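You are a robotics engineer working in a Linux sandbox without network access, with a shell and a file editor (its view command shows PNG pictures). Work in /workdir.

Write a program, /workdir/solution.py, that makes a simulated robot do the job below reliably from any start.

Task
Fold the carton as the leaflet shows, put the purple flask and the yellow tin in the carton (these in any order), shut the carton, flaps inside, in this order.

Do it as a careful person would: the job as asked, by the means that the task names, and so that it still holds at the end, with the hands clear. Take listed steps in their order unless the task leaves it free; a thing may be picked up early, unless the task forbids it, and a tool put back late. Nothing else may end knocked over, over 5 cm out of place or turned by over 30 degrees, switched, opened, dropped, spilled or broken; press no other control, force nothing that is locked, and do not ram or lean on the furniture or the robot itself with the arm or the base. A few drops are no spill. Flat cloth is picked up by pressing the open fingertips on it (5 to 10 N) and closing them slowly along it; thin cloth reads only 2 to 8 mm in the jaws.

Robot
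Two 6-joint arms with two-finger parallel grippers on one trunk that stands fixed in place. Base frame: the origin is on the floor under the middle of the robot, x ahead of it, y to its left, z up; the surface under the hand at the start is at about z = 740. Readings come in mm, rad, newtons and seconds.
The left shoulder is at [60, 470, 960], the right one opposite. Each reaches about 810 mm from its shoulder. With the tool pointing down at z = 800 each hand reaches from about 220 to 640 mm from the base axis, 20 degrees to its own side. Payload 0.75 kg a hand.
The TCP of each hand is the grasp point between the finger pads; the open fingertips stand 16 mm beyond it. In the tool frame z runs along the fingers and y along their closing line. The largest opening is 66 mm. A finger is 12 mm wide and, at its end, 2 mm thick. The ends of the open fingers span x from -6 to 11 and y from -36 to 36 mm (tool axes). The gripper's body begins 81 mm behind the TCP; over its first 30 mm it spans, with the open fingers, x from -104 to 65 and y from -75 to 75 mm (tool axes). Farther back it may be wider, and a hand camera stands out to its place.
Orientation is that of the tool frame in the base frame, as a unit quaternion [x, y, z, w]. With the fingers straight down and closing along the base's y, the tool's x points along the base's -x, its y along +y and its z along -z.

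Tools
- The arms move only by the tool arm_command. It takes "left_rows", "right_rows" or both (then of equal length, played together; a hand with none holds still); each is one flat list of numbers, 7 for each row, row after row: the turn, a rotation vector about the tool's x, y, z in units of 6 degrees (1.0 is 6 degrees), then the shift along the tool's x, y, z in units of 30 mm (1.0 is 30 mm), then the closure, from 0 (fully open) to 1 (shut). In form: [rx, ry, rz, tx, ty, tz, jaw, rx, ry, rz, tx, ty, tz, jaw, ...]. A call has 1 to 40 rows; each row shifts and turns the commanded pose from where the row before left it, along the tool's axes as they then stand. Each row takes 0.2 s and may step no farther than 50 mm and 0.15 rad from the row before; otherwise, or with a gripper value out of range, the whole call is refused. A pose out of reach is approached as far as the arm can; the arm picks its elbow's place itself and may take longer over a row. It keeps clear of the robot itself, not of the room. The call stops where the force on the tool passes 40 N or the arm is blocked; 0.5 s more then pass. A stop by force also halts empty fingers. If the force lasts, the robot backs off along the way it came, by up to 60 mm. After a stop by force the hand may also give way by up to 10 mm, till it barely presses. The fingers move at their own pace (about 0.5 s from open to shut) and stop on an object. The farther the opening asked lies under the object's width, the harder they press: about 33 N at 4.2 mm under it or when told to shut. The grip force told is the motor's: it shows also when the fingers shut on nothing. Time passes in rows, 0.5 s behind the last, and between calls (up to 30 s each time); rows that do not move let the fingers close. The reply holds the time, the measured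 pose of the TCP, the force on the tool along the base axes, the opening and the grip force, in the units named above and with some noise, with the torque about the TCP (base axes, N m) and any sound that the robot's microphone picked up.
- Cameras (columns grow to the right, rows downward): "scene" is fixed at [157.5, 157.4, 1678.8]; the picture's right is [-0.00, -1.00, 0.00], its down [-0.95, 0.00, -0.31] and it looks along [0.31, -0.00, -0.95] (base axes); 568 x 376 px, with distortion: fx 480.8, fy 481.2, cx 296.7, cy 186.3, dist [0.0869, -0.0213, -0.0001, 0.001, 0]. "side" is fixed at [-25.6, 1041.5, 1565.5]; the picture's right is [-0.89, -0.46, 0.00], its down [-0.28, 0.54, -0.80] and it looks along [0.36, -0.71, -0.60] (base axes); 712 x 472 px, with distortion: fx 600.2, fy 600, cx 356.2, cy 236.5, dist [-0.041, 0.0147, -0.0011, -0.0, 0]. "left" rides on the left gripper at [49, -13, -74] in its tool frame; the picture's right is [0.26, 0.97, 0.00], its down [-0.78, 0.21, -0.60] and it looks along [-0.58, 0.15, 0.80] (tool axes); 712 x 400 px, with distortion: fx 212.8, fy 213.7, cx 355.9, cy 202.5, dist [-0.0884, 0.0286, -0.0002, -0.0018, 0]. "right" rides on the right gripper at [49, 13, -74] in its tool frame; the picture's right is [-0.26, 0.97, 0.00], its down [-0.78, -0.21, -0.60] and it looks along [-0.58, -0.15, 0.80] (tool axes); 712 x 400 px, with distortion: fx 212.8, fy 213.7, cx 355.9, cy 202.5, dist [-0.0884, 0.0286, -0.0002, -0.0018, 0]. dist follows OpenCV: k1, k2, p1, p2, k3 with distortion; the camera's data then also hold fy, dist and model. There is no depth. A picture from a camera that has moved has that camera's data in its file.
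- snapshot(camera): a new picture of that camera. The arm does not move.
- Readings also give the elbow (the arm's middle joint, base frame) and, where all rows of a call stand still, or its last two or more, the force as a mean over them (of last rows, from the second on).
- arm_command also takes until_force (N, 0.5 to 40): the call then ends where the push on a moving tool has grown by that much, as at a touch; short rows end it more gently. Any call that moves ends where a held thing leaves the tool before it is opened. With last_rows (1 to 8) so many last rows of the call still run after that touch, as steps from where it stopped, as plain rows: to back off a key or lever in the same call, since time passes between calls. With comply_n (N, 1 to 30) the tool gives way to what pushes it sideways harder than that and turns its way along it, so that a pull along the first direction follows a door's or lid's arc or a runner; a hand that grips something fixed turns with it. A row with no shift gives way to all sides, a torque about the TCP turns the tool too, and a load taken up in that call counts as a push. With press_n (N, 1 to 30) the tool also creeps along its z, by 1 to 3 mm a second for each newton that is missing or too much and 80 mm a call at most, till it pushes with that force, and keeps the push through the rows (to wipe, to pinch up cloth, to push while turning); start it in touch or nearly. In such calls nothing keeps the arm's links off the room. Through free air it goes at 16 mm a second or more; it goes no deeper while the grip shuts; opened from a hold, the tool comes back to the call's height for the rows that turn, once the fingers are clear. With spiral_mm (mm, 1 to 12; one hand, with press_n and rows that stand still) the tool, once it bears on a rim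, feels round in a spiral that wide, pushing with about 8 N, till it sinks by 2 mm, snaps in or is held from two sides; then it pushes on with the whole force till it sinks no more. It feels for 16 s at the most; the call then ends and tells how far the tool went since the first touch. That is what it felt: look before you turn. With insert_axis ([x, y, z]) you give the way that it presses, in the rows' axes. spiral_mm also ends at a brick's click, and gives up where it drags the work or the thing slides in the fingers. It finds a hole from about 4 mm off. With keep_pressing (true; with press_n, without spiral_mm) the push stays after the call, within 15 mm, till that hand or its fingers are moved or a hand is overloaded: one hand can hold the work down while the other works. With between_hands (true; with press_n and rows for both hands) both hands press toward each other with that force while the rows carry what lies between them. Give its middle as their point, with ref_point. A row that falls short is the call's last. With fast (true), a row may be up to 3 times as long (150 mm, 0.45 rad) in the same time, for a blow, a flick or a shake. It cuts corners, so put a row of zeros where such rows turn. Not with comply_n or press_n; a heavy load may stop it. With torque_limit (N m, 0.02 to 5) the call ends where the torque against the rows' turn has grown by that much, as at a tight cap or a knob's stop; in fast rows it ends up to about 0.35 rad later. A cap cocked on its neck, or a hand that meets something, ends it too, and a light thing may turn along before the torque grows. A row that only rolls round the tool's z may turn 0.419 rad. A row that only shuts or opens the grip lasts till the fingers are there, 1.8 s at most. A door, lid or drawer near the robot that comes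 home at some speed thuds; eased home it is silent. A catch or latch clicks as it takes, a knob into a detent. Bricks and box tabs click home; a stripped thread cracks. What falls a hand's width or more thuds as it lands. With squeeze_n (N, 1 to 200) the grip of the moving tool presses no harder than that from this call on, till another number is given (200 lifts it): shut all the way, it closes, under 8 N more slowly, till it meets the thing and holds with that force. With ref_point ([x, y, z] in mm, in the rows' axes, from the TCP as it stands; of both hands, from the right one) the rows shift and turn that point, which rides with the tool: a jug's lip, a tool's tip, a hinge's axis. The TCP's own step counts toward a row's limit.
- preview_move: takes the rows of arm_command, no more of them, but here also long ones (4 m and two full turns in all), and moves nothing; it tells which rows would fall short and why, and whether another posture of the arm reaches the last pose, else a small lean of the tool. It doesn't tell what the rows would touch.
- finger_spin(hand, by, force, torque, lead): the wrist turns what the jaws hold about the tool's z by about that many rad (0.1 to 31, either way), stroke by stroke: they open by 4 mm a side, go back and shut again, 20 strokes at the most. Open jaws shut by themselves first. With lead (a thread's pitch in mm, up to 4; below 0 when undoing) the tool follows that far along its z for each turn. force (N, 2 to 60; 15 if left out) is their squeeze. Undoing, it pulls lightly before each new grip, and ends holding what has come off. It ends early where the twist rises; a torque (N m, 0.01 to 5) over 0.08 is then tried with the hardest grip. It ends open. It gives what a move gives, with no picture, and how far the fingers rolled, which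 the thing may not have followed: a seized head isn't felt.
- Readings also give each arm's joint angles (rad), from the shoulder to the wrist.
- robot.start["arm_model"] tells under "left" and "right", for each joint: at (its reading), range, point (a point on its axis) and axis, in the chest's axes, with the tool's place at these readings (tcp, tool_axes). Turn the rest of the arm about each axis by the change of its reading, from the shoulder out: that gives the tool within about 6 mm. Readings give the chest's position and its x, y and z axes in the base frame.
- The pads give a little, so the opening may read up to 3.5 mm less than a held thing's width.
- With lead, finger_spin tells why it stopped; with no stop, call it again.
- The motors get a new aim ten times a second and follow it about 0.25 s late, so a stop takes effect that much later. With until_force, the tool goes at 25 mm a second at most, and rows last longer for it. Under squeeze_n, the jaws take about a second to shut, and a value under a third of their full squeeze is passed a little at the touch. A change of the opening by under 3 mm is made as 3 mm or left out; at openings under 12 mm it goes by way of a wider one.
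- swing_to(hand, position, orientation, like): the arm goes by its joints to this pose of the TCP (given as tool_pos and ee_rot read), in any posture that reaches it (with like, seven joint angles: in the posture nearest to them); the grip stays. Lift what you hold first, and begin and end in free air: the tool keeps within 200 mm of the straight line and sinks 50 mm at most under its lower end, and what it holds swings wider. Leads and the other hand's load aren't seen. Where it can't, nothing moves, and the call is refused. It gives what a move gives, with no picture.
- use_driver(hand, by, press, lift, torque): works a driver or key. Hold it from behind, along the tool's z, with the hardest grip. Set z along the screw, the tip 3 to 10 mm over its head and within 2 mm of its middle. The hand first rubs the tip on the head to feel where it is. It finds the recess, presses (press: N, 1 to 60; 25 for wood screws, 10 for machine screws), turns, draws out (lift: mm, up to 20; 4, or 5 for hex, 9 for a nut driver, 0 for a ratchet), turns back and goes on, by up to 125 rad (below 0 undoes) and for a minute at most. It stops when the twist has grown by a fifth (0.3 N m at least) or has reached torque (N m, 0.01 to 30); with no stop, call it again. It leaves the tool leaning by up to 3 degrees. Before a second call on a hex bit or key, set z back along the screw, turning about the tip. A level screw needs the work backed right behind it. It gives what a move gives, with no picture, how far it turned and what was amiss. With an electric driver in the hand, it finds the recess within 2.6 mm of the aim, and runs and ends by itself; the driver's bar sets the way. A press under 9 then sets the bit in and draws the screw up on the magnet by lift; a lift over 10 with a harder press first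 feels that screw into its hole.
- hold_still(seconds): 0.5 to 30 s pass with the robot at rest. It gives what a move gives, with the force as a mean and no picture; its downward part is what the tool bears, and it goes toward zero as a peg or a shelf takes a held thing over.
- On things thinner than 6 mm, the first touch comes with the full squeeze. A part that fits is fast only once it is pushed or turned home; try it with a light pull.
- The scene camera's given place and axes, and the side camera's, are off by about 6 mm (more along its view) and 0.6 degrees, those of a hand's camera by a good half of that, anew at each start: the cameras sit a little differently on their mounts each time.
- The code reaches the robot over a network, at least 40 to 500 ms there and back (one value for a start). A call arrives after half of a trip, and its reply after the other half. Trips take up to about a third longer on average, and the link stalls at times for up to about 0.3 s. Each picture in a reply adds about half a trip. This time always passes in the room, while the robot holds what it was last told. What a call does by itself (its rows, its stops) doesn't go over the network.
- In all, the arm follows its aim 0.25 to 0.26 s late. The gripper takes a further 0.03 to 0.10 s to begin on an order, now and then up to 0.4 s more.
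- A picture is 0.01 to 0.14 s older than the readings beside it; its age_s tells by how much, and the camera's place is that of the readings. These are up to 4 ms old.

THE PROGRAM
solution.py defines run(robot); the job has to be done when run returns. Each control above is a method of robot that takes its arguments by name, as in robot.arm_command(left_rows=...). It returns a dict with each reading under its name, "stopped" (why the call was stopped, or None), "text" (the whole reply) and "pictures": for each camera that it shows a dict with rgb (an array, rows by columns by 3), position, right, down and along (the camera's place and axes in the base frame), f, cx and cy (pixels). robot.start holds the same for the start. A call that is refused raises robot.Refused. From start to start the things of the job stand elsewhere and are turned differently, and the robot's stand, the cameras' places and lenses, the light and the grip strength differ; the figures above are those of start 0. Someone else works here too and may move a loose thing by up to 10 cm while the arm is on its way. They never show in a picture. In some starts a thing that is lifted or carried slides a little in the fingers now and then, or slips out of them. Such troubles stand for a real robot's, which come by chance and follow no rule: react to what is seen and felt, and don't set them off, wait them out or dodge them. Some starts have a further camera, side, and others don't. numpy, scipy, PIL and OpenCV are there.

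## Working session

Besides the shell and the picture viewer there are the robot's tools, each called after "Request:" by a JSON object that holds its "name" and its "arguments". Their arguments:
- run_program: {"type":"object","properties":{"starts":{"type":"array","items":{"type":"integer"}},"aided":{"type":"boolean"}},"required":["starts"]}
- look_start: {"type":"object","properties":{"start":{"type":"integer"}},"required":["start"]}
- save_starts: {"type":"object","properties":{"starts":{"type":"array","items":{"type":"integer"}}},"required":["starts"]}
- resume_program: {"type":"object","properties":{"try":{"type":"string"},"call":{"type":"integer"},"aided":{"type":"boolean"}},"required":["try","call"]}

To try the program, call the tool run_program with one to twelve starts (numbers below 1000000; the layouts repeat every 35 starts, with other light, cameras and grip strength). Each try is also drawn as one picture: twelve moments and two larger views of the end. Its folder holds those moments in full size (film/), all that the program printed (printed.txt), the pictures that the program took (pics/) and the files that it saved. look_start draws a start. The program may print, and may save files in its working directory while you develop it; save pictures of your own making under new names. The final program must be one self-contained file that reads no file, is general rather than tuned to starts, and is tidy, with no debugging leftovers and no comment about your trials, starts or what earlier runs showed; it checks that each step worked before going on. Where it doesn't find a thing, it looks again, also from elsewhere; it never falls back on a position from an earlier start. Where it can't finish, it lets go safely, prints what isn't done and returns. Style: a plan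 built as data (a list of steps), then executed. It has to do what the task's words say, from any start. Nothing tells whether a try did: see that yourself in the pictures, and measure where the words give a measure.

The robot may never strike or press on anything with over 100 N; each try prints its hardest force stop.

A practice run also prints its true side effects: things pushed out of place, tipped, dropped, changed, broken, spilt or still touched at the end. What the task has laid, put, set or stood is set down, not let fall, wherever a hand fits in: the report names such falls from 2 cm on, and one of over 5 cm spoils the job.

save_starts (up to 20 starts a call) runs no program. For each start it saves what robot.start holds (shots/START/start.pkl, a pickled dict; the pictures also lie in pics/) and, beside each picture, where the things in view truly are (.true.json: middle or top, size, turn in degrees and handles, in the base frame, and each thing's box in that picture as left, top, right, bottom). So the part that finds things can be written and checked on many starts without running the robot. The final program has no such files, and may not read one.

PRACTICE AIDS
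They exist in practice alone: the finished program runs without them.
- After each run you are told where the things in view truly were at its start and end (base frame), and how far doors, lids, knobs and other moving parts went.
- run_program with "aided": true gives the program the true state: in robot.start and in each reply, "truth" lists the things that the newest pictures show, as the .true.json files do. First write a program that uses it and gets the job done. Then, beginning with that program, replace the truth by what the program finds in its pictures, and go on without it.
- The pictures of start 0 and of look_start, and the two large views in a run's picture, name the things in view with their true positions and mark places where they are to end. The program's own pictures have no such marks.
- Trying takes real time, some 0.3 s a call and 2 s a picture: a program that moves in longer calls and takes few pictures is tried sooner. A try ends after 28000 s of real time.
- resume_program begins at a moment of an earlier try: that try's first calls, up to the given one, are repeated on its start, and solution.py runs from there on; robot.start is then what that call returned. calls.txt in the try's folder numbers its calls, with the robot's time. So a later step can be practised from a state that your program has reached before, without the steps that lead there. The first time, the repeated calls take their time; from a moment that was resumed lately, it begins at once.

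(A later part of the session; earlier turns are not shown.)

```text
ok to 18
END carton=360,-14,741,2,0 pflask=389,-21,756,-179,0 ytin=327,8,756,-147,0 lid=95 back=87 fwing=100 nwing=96 fbear=89 flap=84 inner=94 nbear=89 top=85 front=89 nfear=90 nside=89 fside=89 ffear=90

start 5: the program ran to its end; ended at 1308 s after 420 calls; force stops 1, the hardest at 40 N; side effects: none; picture: runs/087_start5/film.png
truly, at the start (base frame, mm): carton middle [318.0, -2.0, 741.0], turned -12.0 degrees; purple flask middle [543.0, 77.0, 753.0], turned -21.0 degrees; carton inside top [318.0, -1.0, 743.0], turned -12.0 degrees; yellow tin middle [474.0, -191.0, 753.0], turned 83.0 degrees; purple t-shirt middle [434.0, 659.0, 758.0], its own corners (two of the hem, then the upper outer ends) [[217.0, 773.0, 742.0], [267.0, 477.0, 742.0], [532.0, 414.0, 743.0], [549.0, 803.0, 748.0]], the middle of its top edge [601.0, 667.0, 747.0], 34% lying open; battery cell middle [400.0, -322.0, 752.0], turned -90.0 degrees; battery cell middle [510.0, -322.0, 752.0], turned -90.0 degrees; parts board middle [455.0, -350.0, 743.0], turned -90.0 degrees; orange roller middle [426.0, -390.0, 755.0], turned 0.0 degrees; orange roller middle [372.0, -390.0, 755.0], turned 180.0 degrees; large gear middle [275.0, -315.0, 752.0], turned 90.0 degrees; orange roller middle [484.0, -390.0, 755.0], turned 180.0 degrees; carton right front ear middle [396.0, -115.0, 741.0], turned to 0.0 degrees (shut 90.0, open 0.0); carton inner wall middle [289.0, -137.0, 741.0], turned to 0.0 degrees (shut 90.0, open 0.0); orange roller middle [540.0, -390.0, 755.0], turned 180.0 degrees; carton wall top middle [294.0, -115.0, 741.0], turned to 0.0 degrees (shut 90.0, open 0.0)
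truly, at the end (base frame, mm): carton middle [343.0, -22.0, 741.0], turned -3.0 degrees; purple flask middle [376.0, -23.0, 756.0], turned 2.0 degrees; carton inside top [343.0, -20.0, 743.0], turned -3.0 degrees; yellow tin middle [319.0, -2.0, 756.0], turned 79.0 degrees; brass pinion middle [275.0, -460.0, 750.0], turned 90.0 degrees; orange roller middle [372.0, -390.0, 755.0], turned 180.0 degrees; blue gear middle [275.0, -395.0, 750.0], turned 90.0 degrees; turntable base middle [439.0, -545.0, 764.0], turned -90.0 degrees; orange roller middle [426.0, -390.0, 755.0], turned 0.0 degrees; speed knob middle [275.0, -625.0, 750.0], turned 90.0 degrees; orange roller middle [484.0, -390.0, 755.0], turned 180.0 degrees; battery cell middle [400.0, -322.0, 752.0], turned -90.0 degrees; carton lid flap middle [358.0, 225.0, 807.0], turned to 51.7 degrees (shut 90.0, open 0.0); purple t-shirt middle [434.0, 659.0, 758.0], its own corners (two of the hem, then the upper outer ends) [[217.0, 773.0, 742.0], [267.0, 477.0, 742.0], [532.0, 414.0, 743.0], [549.0, 803.0, 748.0]], the middle of its top edge [601.0, 667.0, 747.0], 34% lying open; large gear middle [275.0, -315.0, 752.0], turned 90.0 degrees; parts board middle [455.0, -350.0, 743.0], turned -90.0 degrees
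truly, parts that move: carton right front ear turns from 90 (shut) to 0 (open) degrees: 0 at the start, -20.3 to 146.1 on the way, 89.5 at the end; carton inner wall turns from 90 (shut) to 0 (open) degrees: 0 at the start, -1.3 to 110.4 on the way, 97.2 at the end; carton wall top turns from 90 (shut) to 0 (open) degrees: 0 at the start, -0.1 to 115.6 on the way, 81.6 at the end; carton back wall turns from 90 (shut) to 0 (open) degrees: -0 at the start, -0.5 to 46.5 on the way, 17.8 at the end; carton lid turns from 90 (shut) to 0 (open) degrees: 0 at the start, -0.7 to 12 on the way, -0.7 at the end; carton left back ear turns from 90 (shut) to 0 (open) degrees: 0 at the start, -17.9 to 152 on the way, 88.8 at the end; carton left lid wing turns from 90 (shut) to 0 (open) degrees: 0 at the start, 0 to 163.9 on the way, 95.8 at the end; carton right back ear turns from 90 (shut) to 0 (open) degrees: 0 at the start, -20.2 to 155.7 on the way, 89.2 at the end
Trouble with "raise the front wall and roll it over the ears": a move was cut short: stopped in row 11 (right hand): the force on the tool passed its limit at 40 N (the readings are from after the stop); the commanded pose is now the measured one
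Trouble with "put the purple flask in the carton": the right hand cannot reach [548.  63. 753.]
Trouble with "shut the carton, flaps inside": a move went out of reach
Trouble with "shut the carton, flaps inside": a move went out of reach
Trouble with "shut the carton, flaps inside": a move went out of reach
Trouble with "shut the carton, flaps inside": a move went out of reach
Trouble with "shut the carton, flaps inside": a move went out of reach
FAILED 17 shut the carton, flaps inside
END carton=343,-22,741,-3,0 pflask=376,-23,756,2,0 ytin=319,-2,756,79,0 ffear=90 inner=97 top=82 back=18 nbear=89 nwing=96 fbear=89 fwing=101 nside=90 flap=52 fside=88 front=89 nfear=90

start 6: the program ran to its end; ended at 1111 s after 359 calls; force stops 0; side effects: none; picture: runs/087_start6/film.png
truly, at the start (base frame, mm): carton middle [324.0, -52.0, 741.0], turned -14.0 degrees; purple flask middle [554.0, -144.0, 753.0], turned -160.0 degrees; carton inside top [324.0, -50.0, 743.0], turned -14.0 degrees; yellow tin middle [520.0, 12.0, 753.0], turned -157.0 degrees; carton right front ear middle [399.0, -167.0, 741.0], turned to 0.0 degrees (shut 90.0, open 0.0); carton wall top middle [296.0, -164.0, 741.0], turned to 0.0 degrees (shut 90.0, open 0.0); carton front wall middle [301.0, -142.0, 741.0], turned to -0.0 degrees (shut 90.0, open 0.0); carton inner wall middle [291.0, -186.0, 741.0], turned to 0.0 degrees (shut 90.0, open 0.0); carton right side middle [421.0, -76.0, 741.0], turned to 0.0 degrees (shut 90.0, open 0.0); battery cell middle [401.0, -322.0, 752.0], turned -90.0 degrees; carton lid middle [367.0, 124.0, 741.0], turned to 0.0 degrees (shut 90.0, open 0.0); carton back wall middle [346.0, 39.0, 741.0], turned to -0.0 degrees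 (shut 90.0, open 0.0); carton left lid wing middle [279.0, 148.0, 741.0], turned to 0.0 degrees (shut 90.0, open 0.0); large gear middle [275.0, -315.0, 752.0], turned 90.0 degrees; carton left back ear middle [248.0, 62.0, 741.0], turned to 0.0 degrees (shut 90.0, open 0.0); carton right lid wing middle [456.0, 105.0, 741.0], turned to 0.0 degrees (shut 90.0, open 0.0)
truly, at the end (base frame, mm): carton middle [357.0, -35.0, 741.0], turned 1.0 degrees; purple flask middle [388.0, -47.0, 756.0], turned -171.0 degrees; carton inside top [357.0, -33.0, 743.0], turned 1.0 degrees; yellow tin middle [324.0, -2.0, 756.0], turned 154.0 degrees; brass pinion middle [275.0, -460.0, 750.0], turned 90.0 degrees; orange roller middle [372.0, -390.0, 755.0], turned -180.0 degrees; blue gear middle [275.0, -395.0, 750.0], turned 90.0 degrees; orange roller middle [426.0, -390.0, 755.0], turned 0.0 degrees; turntable base middle [439.0, -545.0, 764.0], turned -90.0 degrees; battery cell middle [401.0, -322.0, 752.0], turned -90.0 degrees; speed knob middle [275.0, -625.0, 750.0], turned 90.0 degrees; orange roller middle [484.0, -390.0, 755.0], turned -180.0 degrees; large gear middle [275.0, -315.0, 752.0], turned 90.0 degrees; parts board middle [455.0, -350.0, 743.0], turned -90.0 degrees; purple t-shirt middle [434.0, 659.0, 758.0], its own corners (two of the hem, then the upper outer ends) [[217.0, 774.0, 742.0], [267.0, 477.0, 742.0], [532.0, 414.0, 743.0], [549.0, 803.0, 748.0]], the middle of its top edge [601.0, 667.0, 747.0], 34% lying open; orange roller middle [540.0, -390.0, 755.0], turned -180.0 degrees
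truly, parts that move: carton right front ear turns from 90 (shut) to 0 (open) degrees: 0 at the start, -25.3 to 153.4 on the way, 89.5 at the end; carton wall top turns from 90 (shut) to 0 (open) degrees: 0 at the start, -0.2 to 117.5 on the way, 84.5 at the end; carton front wall turns from 90 (shut) to 0 (open) degrees: -0 at the start, -0.1 to 91.4 on the way, 89.3 at the end; carton inner wall turns from 90 (shut) to 0 (open) degrees: 0 at the start, -0.9 to 108.5 on the way, 96.1 at the end; carton right side turns from 90 (shut) to 0 (open) degrees: 0 at the start, 0 to 145.1 on the way, 88.8 at the end; carton lid turns from 90 (shut) to 0 (open) degrees: 0 at the start, -0.4 to 92.4 on the way, 92.4 at the end; carton back wall turns from 90 (shut) to 0 (open) degrees: -0 at the start, -0.5 to 90.7 on the way, 87.5 at the end; carton left lid wing turns from 90 (shut) to 0 (open) degrees: 0 at the start, 0 to 165.6 on the way, 96.5 at the end
ok to 18
END carton=357,-35,741,1,0 pflask=388,-47,756,-171,0 ytin=324,-2,756,154,0 ffear=90 top=84 front=89 inner=96 fside=89 lid=92 back=88 nwing=96 nbear=89 fwing=101 fbear=89 flap=85 nside=89 nfear=90

start 8: the program ran to its end; ended at 1241 s after 358 calls; force stops 0; side effects: none; picture: runs/087_start8/film.png
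truly, at the start (base frame, mm): carton middle [405.0, 112.0, 741.0], turned 20.0 degrees; purple flask middle [593.0, 190.0, 753.0], turned 150.0 degrees; carton inside top [404.0, 114.0, 743.0], turned 20.0 degrees; yellow tin middle [600.0, -30.0, 753.0], turned 39.0 degrees; carton right lid wing middle [426.0, 316.0, 741.0], turned to 0.0 degrees (shut 90.0, open 0.0); carton lid middle [341.0, 282.0, 741.0], turned to -0.0 degrees (shut 90.0, open 0.0); carton back wall middle [372.0, 199.0, 741.0], turned to -0.0 degrees (shut 90.0, open 0.0); carton right back ear middle [466.0, 234.0, 741.0], turned to 0.0 degrees (shut 90.0, open 0.0); carton lid flap middle [312.0, 360.0, 741.0], turned to 0.0 degrees (shut 90.0, open 0.0); turntable platter middle [490.0, -680.0, 756.0], turned 90.0 degrees; carton left lid wing middle [255.0, 252.0, 741.0], turned to 0.0 degrees (shut 90.0, open 0.0); carton left back ear middle [278.0, 164.0, 741.0], turned to 0.0 degrees (shut 90.0, open 0.0); carton right side middle [499.0, 147.0, 741.0], turned to 0.0 degrees (shut 90.0, open 0.0); speed knob middle [325.0, -525.0, 750.0], turned 90.0 degrees; carton left side middle [310.0, 77.0, 741.0], turned to 0.0 degrees (shut 90.0, open 0.0); carton front wall middle [437.0, 25.0, 741.0], turned to -0.0 degrees (shut 90.0, open 0.0)
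truly, at the end (base frame, mm): carton middle [363.0, -41.0, 741.0], turned 1.0 degrees; purple flask middle [389.0, -39.0, 756.0], turned 8.0 degrees; carton inside top [363.0, -39.0, 743.0], turned 1.0 degrees; yellow tin middle [327.0, -13.0, 756.0], turned 97.0 degrees; speed knob middle [325.0, -525.0, 750.0], turned 90.0 degrees; brass pinion middle [325.0, -360.0, 750.0], turned 90.0 degrees; turntable base middle [489.0, -445.0, 764.0], turned -90.0 degrees; blue gear middle [325.0, -295.0, 750.0], turned 90.0 degrees; orange roller middle [422.0, -290.0, 755.0], turned 180.0 degrees; orange roller middle [476.0, -290.0, 755.0], turned 0.0 degrees; large gear middle [325.0, -215.0, 752.0], turned 90.0 degrees; turntable platter middle [490.0, -680.0, 756.0], turned 90.0 degrees; orange roller middle [534.0, -290.0, 755.0], turned 180.0 degrees; battery cell middle [450.0, -222.0, 752.0], turned -90.0 degrees; parts board middle [505.0, -250.0, 743.0], turned -90.0 degrees; orange roller middle [590.0, -290.0, 755.0], turned 180.0 degrees
truly, parts that move: carton right lid wing turns from 90 (shut) to 0 (open) degrees: 0 at the start, 0 to 172 on the way, 101 at the end; carton lid turns from 90 (shut) to 0 (open) degrees: -0 at the start, -0.4 to 93.2 on the way, 93.1 at the end; carton back wall turns from 90 (shut) to 0 (open) degrees: -0 at the start, -0.4 to 90.7 on the way, 86.7 at the end; carton right back ear turns from 90 (shut) to 0 (open) degrees: 0 at the start, -15.4 to 151.2 on the way, 89.3 at the end; carton lid flap turns from 90 (shut) to 0 (open) degrees: 0 at the start, 0 to 130.9 on the way, 86 at the end; carton left lid wing turns from 90 (shut) to 0 (open) degrees: 0 at the start, 0 to 167 on the way, 97.3 at the end; carton left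 back ear turns from 90 (shut) to 0 (open) degrees: 0 at the start, -17 to 157.2 on the way, 89.3 at the end; carton right side turns from 90 (shut) to 0 (open) degrees: 0 at the start, 0 to 141.5 on the way, 89 at the end
ok to 18
END carton=363,-41,741,1,0 pflask=389,-39,756,8,0 ytin=327,-13,756,97,0 fwing=101 lid=93 back=87 fbear=89 flap=86 nwing=97 nbear=89 fside=89 nside=89 front=89 ffear=90 top=87 inner=92 nfear=90

start 9: the program ran to its end; ended at 1182 s after 383 calls; force stops 0; side effects: none; picture: runs/087_start9/film.png
truly, at the start (base frame, mm): carton middle [447.0, 53.0, 741.0], turned -3.0 degrees; purple flask middle [513.0, -157.0, 753.0], turned 30.0 degrees; carton inside top [447.0, 55.0, 743.0], turned -3.0 degrees; yellow tin middle [638.0, 87.0, 753.0], turned -114.0 degrees; purple t-shirt middle [484.0, 659.0, 758.0], its own corners (two of the hem, then the upper outer ends) [[267.0, 773.0, 742.0], [317.0, 477.0, 742.0], [582.0, 414.0, 743.0], [599.0, 803.0, 748.0]], the middle of its top edge [651.0, 667.0, 747.0], 34% lying open; large gear middle [325.0, -315.0, 752.0], turned 90.0 degrees; carton left front ear middle [342.0, -35.0, 741.0], turned to 0.0 degrees (shut 90.0, open 0.0); carton inner wall middle [439.0, -84.0, 741.0], turned to 0.0 degrees (shut 90.0, open 0.0); carton wall top middle [440.0, -62.0, 741.0], turned to 0.0 degrees (shut 90.0, open 0.0); carton front wall middle [442.0, -40.0, 741.0], turned to -0.0 degrees (shut 90.0, open 0.0); battery cell middle [450.0, -322.0, 752.0], turned -90.0 degrees; blue gear middle [325.0, -395.0, 750.0], turned 90.0 degrees; orange roller middle [422.0, -390.0, 755.0], turned 180.0 degrees; carton left side middle [347.0, 59.0, 741.0], turned to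 0.0 degrees (shut 90.0, open 0.0); carton right front ear middle [542.0, -47.0, 741.0], turned to 0.0 degrees (shut 90.0, open 0.0); orange roller middle [476.0, -390.0, 755.0], turned 0.0 degrees
truly, at the end (base frame, mm): carton middle [369.0, -34.0, 741.0], turned 0.0 degrees; purple flask middle [399.0, -36.0, 756.0], turned -1.0 degrees; carton inside top [369.0, -33.0, 743.0], turned 0.0 degrees; yellow tin middle [341.0, -2.0, 756.0], turned -161.0 degrees; brass pinion middle [325.0, -460.0, 750.0], turned 90.0 degrees; blue gear middle [325.0, -395.0, 750.0], turned 90.0 degrees; orange roller middle [422.0, -390.0, 755.0], turned 180.0 degrees; orange roller middle [476.0, -390.0, 755.0], turned 0.0 degrees; speed knob middle [325.0, -625.0, 750.0], turned 90.0 degrees; large gear middle [325.0, -315.0, 752.0], turned 90.0 degrees; turntable base middle [489.0, -545.0, 764.0], turned -90.0 degrees; battery cell middle [450.0, -322.0, 752.0], turned -90.0 degrees; orange roller middle [534.0, -390.0, 755.0], turned 180.0 degrees; parts board middle [505.0, -350.0, 743.0], turned -90.0 degrees; purple t-shirt middle [484.0, 659.0, 758.0], its own corners (two of the hem, then the upper outer ends) [[267.0, 773.0, 742.0], [317.0, 477.0, 742.0], [582.0, 414.0, 743.0], [599.0, 803.0, 748.0]], the middle of its top edge [651.0, 667.0, 747.0], 34% lying open; orange roller middle [590.0, -390.0, 755.0], turned 180.0 degrees
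truly, parts that move: carton left front ear turns from 90 (shut) to 0 (open) degrees: 0 at the start, -17.6 to 150.4 on the way, 89.5 at the end; carton inner wall turns from 90 (shut) to 0 (open) degrees: 0 at the start, -1.1 to 110.4 on the way, 97.3 at the end; carton wall top turns from 90 (shut) to 0 (open) degrees: 0 at the start, -0.1 to 111 on the way, 82 at the end; carton front wall turns from 90 (shut) to 0 (open) degrees: -0 at the start, -0.1 to 91.3 on the way, 89.3 at the end; carton left side turns from 90 (shut) to 0 (open) degrees: 0 at the start, 0 to 142.2 on the way, 89.2 at the end; carton right front ear turns from 90 (shut) to 0 (open) degrees: 0 at the start, -10.2 to 147.5 on the way, 89.5 at the end; carton lid flap turns from 90 (shut) to 0 (open) degrees: 0 at the start, 0 to 118.4 on the way, 85.6 at the end; carton back wall turns from 90 (shut) to 0 (open) degrees: -0 at the start, -0.5 to 90.7 on the way, 86.7 at the end
Trouble with "put the purple flask in the carton": a move was cut short: stopped in row 8 (right hand): the held thing left the tool; the commanded pose is now the measured one
ok to 18
END carton=369,-34,741,0,0 pflask=399,-36,756,-1,0 ytin=341,-2,756,-161,0 nfear=90 inner=97 top=82 front=89 nside=89 ffear=90 flap=86 back=87 lid=93 nbear=89 nwing=94 fbear=89 fwing=101 fside=89

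start 10: the program ran to its end; ended at 1206 s after 378 calls; force stops 1, the hardest at 40 N; side effects: none; picture: runs/087_start10/film.png
truly, at the start (base frame, mm): carton middle [379.0, 123.0, 741.0], turned -10.0 degrees; purple flask middle [568.0, 166.0, 753.0], turned -98.0 degrees; carton inside top [379.0, 125.0, 743.0], turned -10.0 degrees; yellow tin middle [562.0, -40.0, 753.0], turned -119.0 degrees; carton lid middle [411.0, 301.0, 741.0], turned to 0.0 degrees (shut 90.0, open 0.0); carton back wall middle [395.0, 215.0, 741.0], turned to -0.0 degrees (shut 90.0, open 0.0); carton left lid wing middle [322.0, 320.0, 741.0], turned to 0.0 degrees (shut 90.0, open 0.0); carton left back ear middle [296.0, 232.0, 741.0], turned to 0.0 degrees (shut 90.0, open 0.0); carton right lid wing middle [501.0, 288.0, 741.0], turned to 0.0 degrees (shut 90.0, open 0.0); carton right back ear middle [494.0, 196.0, 741.0], turned to 0.0 degrees (shut 90.0, open 0.0); carton lid flap middle [426.0, 384.0, 741.0], turned to 0.0 degrees (shut 90.0, open 0.0); carton inner wall middle [354.0, -12.0, 741.0], turned to 0.0 degrees (shut 90.0, open 0.0); carton wall top middle [358.0, 9.0, 741.0], turned to 0.0 degrees (shut 90.0, open 0.0); carton front wall middle [362.0, 31.0, 741.0], turned to -0.0 degrees (shut 90.0, open 0.0); carton left side middle [280.0, 141.0, 741.0], turned to 0.0 degrees (shut 90.0, open 0.0); carton right front ear middle [461.0, 13.0, 741.0], turned to 0.0 degrees (shut 90.0, open 0.0)
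truly, at the end (base frame, mm): carton middle [362.0, -40.0, 741.0], turned -1.0 degrees; purple flask middle [388.0, -39.0, 756.0], turned 178.0 degrees; carton inside top [362.0, -38.0, 743.0], turned -1.0 degrees; yellow tin middle [321.0, -18.0, 756.0], turned -77.0 degrees; speed knob middle [275.0, -525.0, 750.0], turned 90.0 degrees; turntable base middle [439.0, -445.0, 764.0], turned -90.0 degrees; brass pinion middle [275.0, -360.0, 750.0], turned 90.0 degrees; orange roller middle [372.0, -290.0, 755.0], turned -180.0 degrees; orange roller middle [426.0, -290.0, 755.0], turned 0.0 degrees; blue gear middle [275.0, -295.0, 750.0], turned 90.0 degrees; orange roller middle [484.0, -290.0, 755.0], turned -180.0 degrees; turntable platter middle [440.0, -680.0, 756.0], turned 90.0 degrees; battery cell middle [400.0, -222.0, 752.0], turned -90.0 degrees; parts board middle [455.0, -250.0, 743.0], turned -90.0 degrees; orange roller middle [540.0, -290.0, 755.0], turned -180.0 degrees; large gear middle [275.0, -215.0, 752.0], turned 90.0 degrees
truly, parts that move: carton lid turns from 90 (shut) to 0 (open) degrees: 0 at the start, -0.5 to 91.3 on the way, 91.3 at the end; carton back wall turns from 90 (shut) to 0 (open) degrees: -0 at the start, -0.5 to 90.7 on the way, 89.3 at the end; carton left lid wing turns from 90 (shut) to 0 (open) degrees: 0 at the start, 0 to 162.8 on the way, 94.8 at the end; carton left back ear turns from 90 (shut) to 0 (open) degrees: 0 at the start, -19.4 to 149.4 on the way, 89.5 at the end; carton right lid wing turns from 90 (shut) to 0 (open) degrees: 0 at the start, 0 to 172 on the way, 101.2 at the end; carton right back ear turns from 90 (shut) to 0 (open) degrees: 0 at the start, -16.8 to 153.6 on the way, 89.5 at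 the end; carton lid flap turns from 90 (shut) to 0 (open) degrees: 0 at the start, 0 to 125.8 on the way, 87.9 at the end; carton inner wall turns from 90 (shut) to 0 (open) degrees: 0 at the start, -0.9 to 109.4 on the way, 95.8 at the end
Trouble with "fold the lid's near wing": a move was cut short: stopped in row 2 (left hand): the force on the tool passed its limit at 40 N (the readings are from after the stop); the commanded pose is now the measured one
ok to 18
END carton=362,-40,741,-1,0 pflask=388,-39,756,178,0 ytin=321,-18,756,-77,0 lid=91 back=89 nwing=95 nbear=90 fwing=101 fbear=90 flap=88 inner=96 top=84 front=89 nside=89 ffear=90 fside=89 nfear=90

start 11: the program ran to its end; ended at 1158 s after 372 calls; force stops 0; side effects: none; picture: runs/087_start11/film.png
truly, at the start (base frame, mm): carton middle [330.0, -158.0, 741.0], turned 28.0 degrees; purple flask middle [542.0, 40.0, 753.0], turned -119.0 degrees; carton inside top [329.0, -156.0, 743.0], turned 28.0 degrees; yellow tin middle [566.0, -143.0, 753.0], turned -143.0 degrees; carton inner wall middle [395.0, -279.0, 741.0], turned to 0.0 degrees (shut 90.0, open 0.0); carton wall top middle [385.0, -259.0, 741.0], turned to -0.0 degrees (shut 90.0, open 0.0); carton front wall middle [374.0, -240.0, 741.0], turned to -0.0 degrees (shut 90.0, open 0.0); carton right front ear middle [463.0, -192.0, 741.0], turned to -0.0 degrees (shut 90.0, open 0.0); battery cell middle [400.0, -422.0, 752.0], turned -90.0 degrees; carton right lid wing middle [322.0, 47.0, 741.0], turned to 0.0 degrees (shut 90.0, open 0.0); carton lid middle [243.0, 2.0, 741.0], turned to -0.0 degrees (shut 90.0, open 0.0); carton left front ear middle [286.0, -288.0, 741.0], turned to 0.0 degrees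 (shut 90.0, open 0.0); carton lid flap middle [203.0, 75.0, 741.0], turned to 0.0 degrees (shut 90.0, open 0.0); battery cell middle [510.0, -422.0, 752.0], turned -90.0 degrees; parts board middle [455.0, -450.0, 743.0], turned -90.0 degrees; carton right back ear middle [374.0, -28.0, 741.0], turned to 0.0 degrees (shut 90.0, open 0.0)
truly, at the end (base frame, mm): carton middle [353.0, -39.0, 741.0], turned 0.0 degrees; purple flask middle [384.0, -42.0, 756.0], turned 179.0 degrees; carton inside top [353.0, -37.0, 743.0], turned 0.0 degrees; yellow tin middle [317.0, -16.0, 756.0], turned -112.0 degrees; orange roller middle [372.0, -490.0, 755.0], turned 180.0 degrees; blue gear middle [275.0, -495.0, 750.0], turned 90.0 degrees; battery cell middle [400.0, -422.0, 752.0], turned -90.0 degrees; orange roller middle [426.0, -490.0, 755.0], turned 0.0 degrees; large gear middle [275.0, -415.0, 752.0], turned 90.0 degrees; brass pinion middle [275.0, -560.0, 750.0], turned 90.0 degrees; purple t-shirt middle [434.0, 559.0, 758.0], its own corners (two of the hem, then the upper outer ends) [[217.0, 673.0, 742.0], [267.0, 377.0, 742.0], [532.0, 314.0, 743.0], [549.0, 703.0, 748.0]], the middle of its top edge [601.0, 567.0, 747.0], 34% lying open; parts board middle [455.0, -450.0, 743.0], turned -90.0 degrees; orange roller middle [484.0, -490.0, 755.0], turned 180.0 degrees; battery cell middle [510.0, -422.0, 752.0], turned -90.0 degrees; turntable base middle [439.0, -645.0, 764.0], turned -90.0 degrees; orange roller middle [540.0, -490.0, 755.0], turned 180.0 degrees
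truly, parts that move: carton inner wall turns from 90 (shut) to 0 (open) degrees: 0 at the start, -0.9 to 107.4 on the way, 96.3 at the end; carton wall top turns from 90 (shut) to 0 (open) degrees: -0 at the start, -0.2 to 112.1 on the way, 82.5 at the end; carton front wall turns from 90 (shut) to 0 (open) degrees: -0 at the start, -0.1 to 92.5 on the way, 89.2 at the end; carton right front ear turns from 90 (shut) to 0 (open) degrees: -0 at the start, -19.8 to 148.2 on the way, 89.5 at the end; carton right lid wing turns from 90 (shut) to 0 (open) degrees: 0 at the start, 0 to 169.8 on the way, 98.3 at the end; carton lid turns from 90 (shut) to 0 (open) degrees: -0 at the start, -0.4 to 93.1 on the way, 93.1 at the end; carton left front ear turns from 90 (shut) to 0 (open) degrees: 0 at the start, -21.2 to 153.1 on the way, 89.5 at the end; carton lid flap turns from 90 (shut) to 0 (open) degrees: 0 at the start, 0 to 114.1 on the way, 86 at the end
Trouble with "fold the lid's far wing": the left camera does not show the carton
ok to 18
END carton=353,-39,741,0,0 pflask=384,-42,756,179,0 ytin=317,-16,756,-112,0 inner=96 top=82 front=89 ffear=90 fwing=98 lid=93 nfear=90 flap=86 fbear=89 back=87 nbear=89 fside=89 nwing=96 nside=89

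start 13: the program ran to its end; ended at 1250 s after 385 calls; force stops 0; side effects: none; picture: runs/087_start13/film.png
truly, at the start (base frame, mm): carton middle [298.0, -48.0, 741.0], turned 6.0 degrees; purple flask middle [490.0, 155.0, 753.0], turned 147.0 degrees; carton inside top [298.0, -46.0, 743.0], turned 6.0 degrees; yellow tin middle [498.0, -147.0, 753.0], turned -19.0 degrees; carton inner wall middle [312.0, -185.0, 741.0], turned to 0.0 degrees (shut 90.0, open 0.0); carton wall top middle [310.0, -163.0, 741.0], turned to 0.0 degrees (shut 90.0, open 0.0); carton front wall middle [307.0, -141.0, 741.0], turned to -0.0 degrees (shut 90.0, open 0.0); carton right front ear middle [407.0, -132.0, 741.0], turned to 0.0 degrees (shut 90.0, open 0.0); carton back wall middle [289.0, 45.0, 741.0], turned to -0.0 degrees (shut 90.0, open 0.0); carton lid middle [280.0, 132.0, 741.0], turned to 0.0 degrees (shut 90.0, open 0.0); battery cell middle [351.0, -372.0, 752.0], turned -90.0 degrees; carton left back ear middle [189.0, 34.0, 741.0], turned to 0.0 degrees (shut 90.0, open 0.0); carton right back ear middle [388.0, 54.0, 741.0], turned to 0.0 degrees (shut 90.0, open 0.0); carton left lid wing middle [189.0, 126.0, 741.0], turned to 0.0 degrees (shut 90.0, open 0.0); carton right lid wing middle [370.0, 144.0, 741.0], turned to 0.0 degrees (shut 90.0, open 0.0); carton left front ear middle [208.0, -152.0, 741.0], turned to 0.0 degrees (shut 90.0, open 0.0)
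truly, at the end (base frame, mm): carton middle [363.0, -29.0, 741.0], turned 0.0 degrees; purple flask middle [395.0, -28.0, 756.0], turned 179.0 degrees; carton inside top [363.0, -27.0, 743.0], turned 0.0 degrees; yellow tin middle [326.0, -6.0, 756.0], turned -22.0 degrees; orange roller middle [322.0, -440.0, 755.0], turned -180.0 degrees; orange roller middle [376.0, -440.0, 755.0], turned 0.0 degrees; battery cell middle [351.0, -372.0, 752.0], turned -90.0 degrees; orange roller middle [434.0, -440.0, 755.0], turned -180.0 degrees; brass pinion middle [225.0, -510.0, 750.0], turned 90.0 degrees; blue gear middle [225.0, -445.0, 750.0], turned 90.0 degrees; parts board middle [405.0, -400.0, 743.0], turned -90.0 degrees; turntable base middle [389.0, -595.0, 764.0], turned -90.0 degrees; purple t-shirt middle [384.0, 609.0, 758.0], its own corners (two of the hem, then the upper outer ends) [[167.0, 724.0, 742.0], [217.0, 427.0, 742.0], [482.0, 364.0, 743.0], [499.0, 753.0, 748.0]], the middle of its top edge [551.0, 617.0, 747.0], 34% lying open; large gear middle [225.0, -365.0, 752.0], turned 90.0 degrees; orange roller middle [490.0, -440.0, 755.0], turned -180.0 degrees; battery cell middle [461.0, -372.0, 752.0], turned -90.0 degrees
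truly, parts that move: carton inner wall turns from 90 (shut) to 0 (open) degrees: 0 at the start, -1.3 to 98.3 on the way, 89.8 at the end; carton wall top turns from 90 (shut) to 0 (open) degrees: 0 at the start, -0.1 to 105.8 on the way, 89.2 at the end; carton front wall turns from 90 (shut) to 0 (open) degrees: -0 at the start, -0.2 to 90.6 on the way, 89.2 at the end; carton right front ear turns from 90 (shut) to 0 (open) degrees: 0 at the start, -14.9 to 143 on the way, 89.5 at the end; carton back wall turns from 90 (shut) to 0 (open) degrees: -0 at the start, -0.4 to 90.7 on the way, 86.7 at the end; carton lid turns from 90 (shut) to 0 (open) degrees: 0 at the start, -0.6 to 93.3 on the way, 93.3 at the end; carton left back ear turns from 90 (shut) to 0 (open) degrees: 0 at the start, -16.8 to 154.3 on the way, 89.2 at the end; carton right back ear turns from 90 (shut) to 0 (open) degrees: 0 at the start, -14.9 to 153.8 on the way, 89.2 at the end
Trouble with "shut the carton, flaps inside": the flap has caught on the front wall
ok to 18
END carton=363,-29,741,0,0 pflask=395,-28,756,179,0 ytin=326,-6,756,-22,0 inner=90 top=89 front=89 ffear=90 back=87 lid=93 nbear=89 fbear=89 nwing=100 fwing=97 nfear=90 fside=89 nside=89 flap=86

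start 14: the program ran to its end; ended at 1342 s after 441 calls; force stops 0; side effects: none; picture: runs/087_start14/film.png
truly, at the start (base frame, mm): carton middle [372.0, 118.0, 741.0], turned 24.0 degrees; purple flask middle [557.0, 236.0, 753.0], turned 168.0 degrees; carton inside top [371.0, 119.0, 743.0], turned 24.0 degrees; yellow tin middle [585.0, 15.0, 753.0], turned 10.0 degrees; turntable platter middle [440.0, -680.0, 756.0], turned 90.0 degrees; speed knob middle [275.0, -525.0, 750.0], turned 90.0 degrees; turntable base middle [439.0, -445.0, 764.0], turned -90.0 degrees; carton back wall middle [334.0, 203.0, 741.0], turned to -0.0 degrees (shut 90.0, open 0.0); carton lid middle [299.0, 283.0, 741.0], turned to 0.0 degrees (shut 90.0, open 0.0); carton right back ear middle [426.0, 243.0, 741.0], turned to 0.0 degrees (shut 90.0, open 0.0); carton right lid wing middle [381.0, 322.0, 741.0], turned to 0.0 degrees (shut 90.0, open 0.0); carton left back ear middle [243.0, 162.0, 741.0], turned to 0.0 degrees (shut 90.0, open 0.0); carton right side middle [464.0, 158.0, 741.0], turned to 0.0 degrees (shut 90.0, open 0.0); carton left lid wing middle [214.0, 249.0, 741.0], turned to 0.0 degrees (shut 90.0, open 0.0); carton lid flap middle [265.0, 360.0, 741.0], turned to 0.0 degrees (shut 90.0, open 0.0); snow screen middle [322.0, -905.0, 751.0], turned -90.0 degrees
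truly, at the end (base frame, mm): carton middle [355.0, -27.0, 741.0], turned 1.0 degrees; purple flask middle [383.0, -24.0, 756.0], turned 178.0 degrees; carton inside top [355.0, -25.0, 743.0], turned 1.0 degrees; yellow tin middle [319.0, 8.0, 756.0], turned -68.0 degrees; speed knob middle [275.0, -525.0, 750.0], turned 90.0 degrees; turntable base middle [439.0, -445.0, 764.0], turned -90.0 degrees; brass pinion middle [275.0, -360.0, 750.0], turned 90.0 degrees; orange roller middle [372.0, -290.0, 755.0], turned 180.0 degrees; blue gear middle [275.0, -295.0, 750.0], turned 90.0 degrees; orange roller middle [426.0, -290.0, 755.0], turned 0.0 degrees; turntable platter middle [440.0, -680.0, 756.0], turned 90.0 degrees; orange roller middle [484.0, -290.0, 755.0], turned 180.0 degrees; battery cell middle [400.0, -222.0, 752.0], turned -90.0 degrees; parts board middle [455.0, -250.0, 743.0], turned -90.0 degrees; large gear middle [275.0, -215.0, 752.0], turned 90.0 degrees; orange roller middle [540.0, -290.0, 755.0], turned 180.0 degrees
truly, parts that move: carton back wall turns from 90 (shut) to 0 (open) degrees: -0 at the start, -0.4 to 90.7 on the way, 88.5 at the end; carton lid turns from 90 (shut) to 0 (open) degrees: 0 at the start, -0.2 to 91.3 on the way, 91.3 at the end; carton right back ear turns from 90 (shut) to 0 (open) degrees: 0 at the start, -14.5 to 156.7 on the way, 89.4 at the end; carton right lid wing turns from 90 (shut) to 0 (open) degrees: 0 at the start, 0 to 172 on the way, 100.6 at the end; carton left back ear turns from 90 (shut) to 0 (open) degrees: 0 at the start, -16.3 to 152.7 on the way, 89.4 at the end; carton right side turns from 90 (shut) to 0 (open) degrees: 0 at the start, 0 to 141.2 on the way, 88.8 at the end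; carton left lid wing turns from 90 (shut) to 0 (open) degrees: 0 at the start, 0 to 165 on the way, 95.7 at the end; carton lid flap turns from 90 (shut) to 0 (open) degrees: 0 at the start, 0 to 123 on the way, 88.4 at the end
Trouble with "raise the front wall and roll it over the ears": the front rests at 54 degrees
ok to 18
END carton=355,-27,741,1,0 pflask=383,-24,756,178,0 ytin=319,8,756,-68,0 back=88 lid=91 fbear=89 fwing=101 nbear=89 fside=89 nwing=96 flap=88 nside=89 front=89 ffear=90 top=82 inner=97 nfear=90

start 19: the program ran to its end; ended at 1149 s after 355 calls; force stops 0; side effects: none; picture: runs/087_start19/film.png
truly, at the start (base frame, mm): carton middle [371.0, 47.0, 741.0], turned 10.0 degrees; purple flask middle [555.0, 123.0, 753.0], turned 90.0 degrees; carton inside top [371.0, 48.0, 743.0], turned 10.0 degrees; yellow tin middle [558.0, -57.0, 753.0], turned 170.0 degrees; carton back wall middle [355.0, 138.0, 741.0], turned to -0.0 degrees (shut 90.0, open 0.0); carton left back ear middle [257.0, 120.0, 741.0], turned to 0.0 degrees (shut 90.0, open 0.0); carton lid middle [340.0, 225.0, 741.0], turned to 0.0 degrees (shut 90.0, open 0.0); carton left lid wing middle [250.0, 212.0, 741.0], turned to 0.0 degrees (shut 90.0, open 0.0); carton left side middle [272.0, 29.0, 741.0], turned to 0.0 degrees (shut 90.0, open 0.0); carton right back ear middle [454.0, 155.0, 741.0], turned to 0.0 degrees (shut 90.0, open 0.0); carton right lid wing middle [430.0, 243.0, 741.0], turned to 0.0 degrees (shut 90.0, open 0.0); carton inner wall middle [395.0, -89.0, 741.0], turned to 0.0 degrees (shut 90.0, open 0.0); carton left front ear middle [289.0, -64.0, 741.0], turned to 0.0 degrees (shut 90.0, open 0.0); carton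 wall top middle [391.0, -67.0, 741.0], turned to 0.0 degrees (shut 90.0, open 0.0); carton lid flap middle [326.0, 307.0, 741.0], turned to 0.0 degrees (shut 90.0, open 0.0); carton front wall middle [387.0, -45.0, 741.0], turned to -0.0 degrees (shut 90.0, open 0.0)
truly, at the end (base frame, mm): carton middle [357.0, -48.0, 741.0], turned -3.0 degrees; purple flask middle [394.0, -38.0, 756.0], turned -3.0 degrees; carton inside top [357.0, -46.0, 743.0], turned -3.0 degrees; yellow tin middle [333.0, -20.0, 756.0], turned -162.0 degrees; brass pinion middle [275.0, -410.0, 750.0], turned 90.0 degrees; turntable base middle [439.0, -495.0, 764.0], turned -90.0 degrees; speed knob middle [275.0, -575.0, 750.0], turned 90.0 degrees; orange roller middle [372.0, -340.0, 755.0], turned 180.0 degrees; blue gear middle [275.0, -345.0, 750.0], turned 90.0 degrees; orange roller middle [426.0, -340.0, 755.0], turned 0.0 degrees; orange roller middle [484.0, -340.0, 755.0], turned 180.0 degrees; battery cell middle [400.0, -272.0, 752.0], turned -90.0 degrees; large gear middle [275.0, -265.0, 752.0], turned 90.0 degrees; parts board middle [455.0, -300.0, 743.0], turned -90.0 degrees; orange roller middle [540.0, -340.0, 755.0], turned 180.0 degrees; purple t-shirt middle [434.0, 709.0, 758.0], its own corners (two of the hem, then the upper outer ends) [[217.0, 823.0, 742.0], [267.0, 527.0, 742.0], [532.0, 464.0, 743.0], [549.0, 853.0, 748.0]], the middle of its top edge [601.0, 717.0, 747.0], 34% lying open
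truly, parts that move: carton back wall turns from 90 (shut) to 0 (open) degrees: -0 at the start, -0.4 to 90.7 on the way, 87.6 at the end; carton left back ear turns from 90 (shut) to 0 (open) degrees: 0 at the start, -19.4 to 137.5 on the way, 89.3 at the end; carton lid turns from 90 (shut) to 0 (open) degrees: 0 at the start, -0.7 to 95.1 on the way, 95.1 at the end; carton left lid wing turns from 90 (shut) to 0 (open) degrees: 0 at the start, 0 to 158.2 on the way, 91.9 at the end; carton left side turns from 90 (shut) to 0 (open) degrees: 0 at the start, 0 to 142.9 on the way, 89.5 at the end; carton right back ear turns from 90 (shut) to 0 (open) degrees: 0 at the start, -16 to 157.7 on the way, 90.7 at the end; carton right lid wing turns from 90 (shut) to 0 (open) degrees: 0 at the start, 0 to 170.2 on the way, 99.2 at the end; carton inner wall turns from 90 (shut) to 0 (open) degrees: 0 at the start, -1.1 to 110.4 on the way, 97.2 at the end
ok to 18
END carton=357,-48,741,-3,0 pflask=394,-38,756,-3,0 ytin=333,-20,756,-162,0 back=88 nbear=89 lid=95 nwing=92 nside=90 fbear=91 fwing=99 inner=97 nfear=90 top=82 flap=84 front=89 fside=90 ffear=90
```

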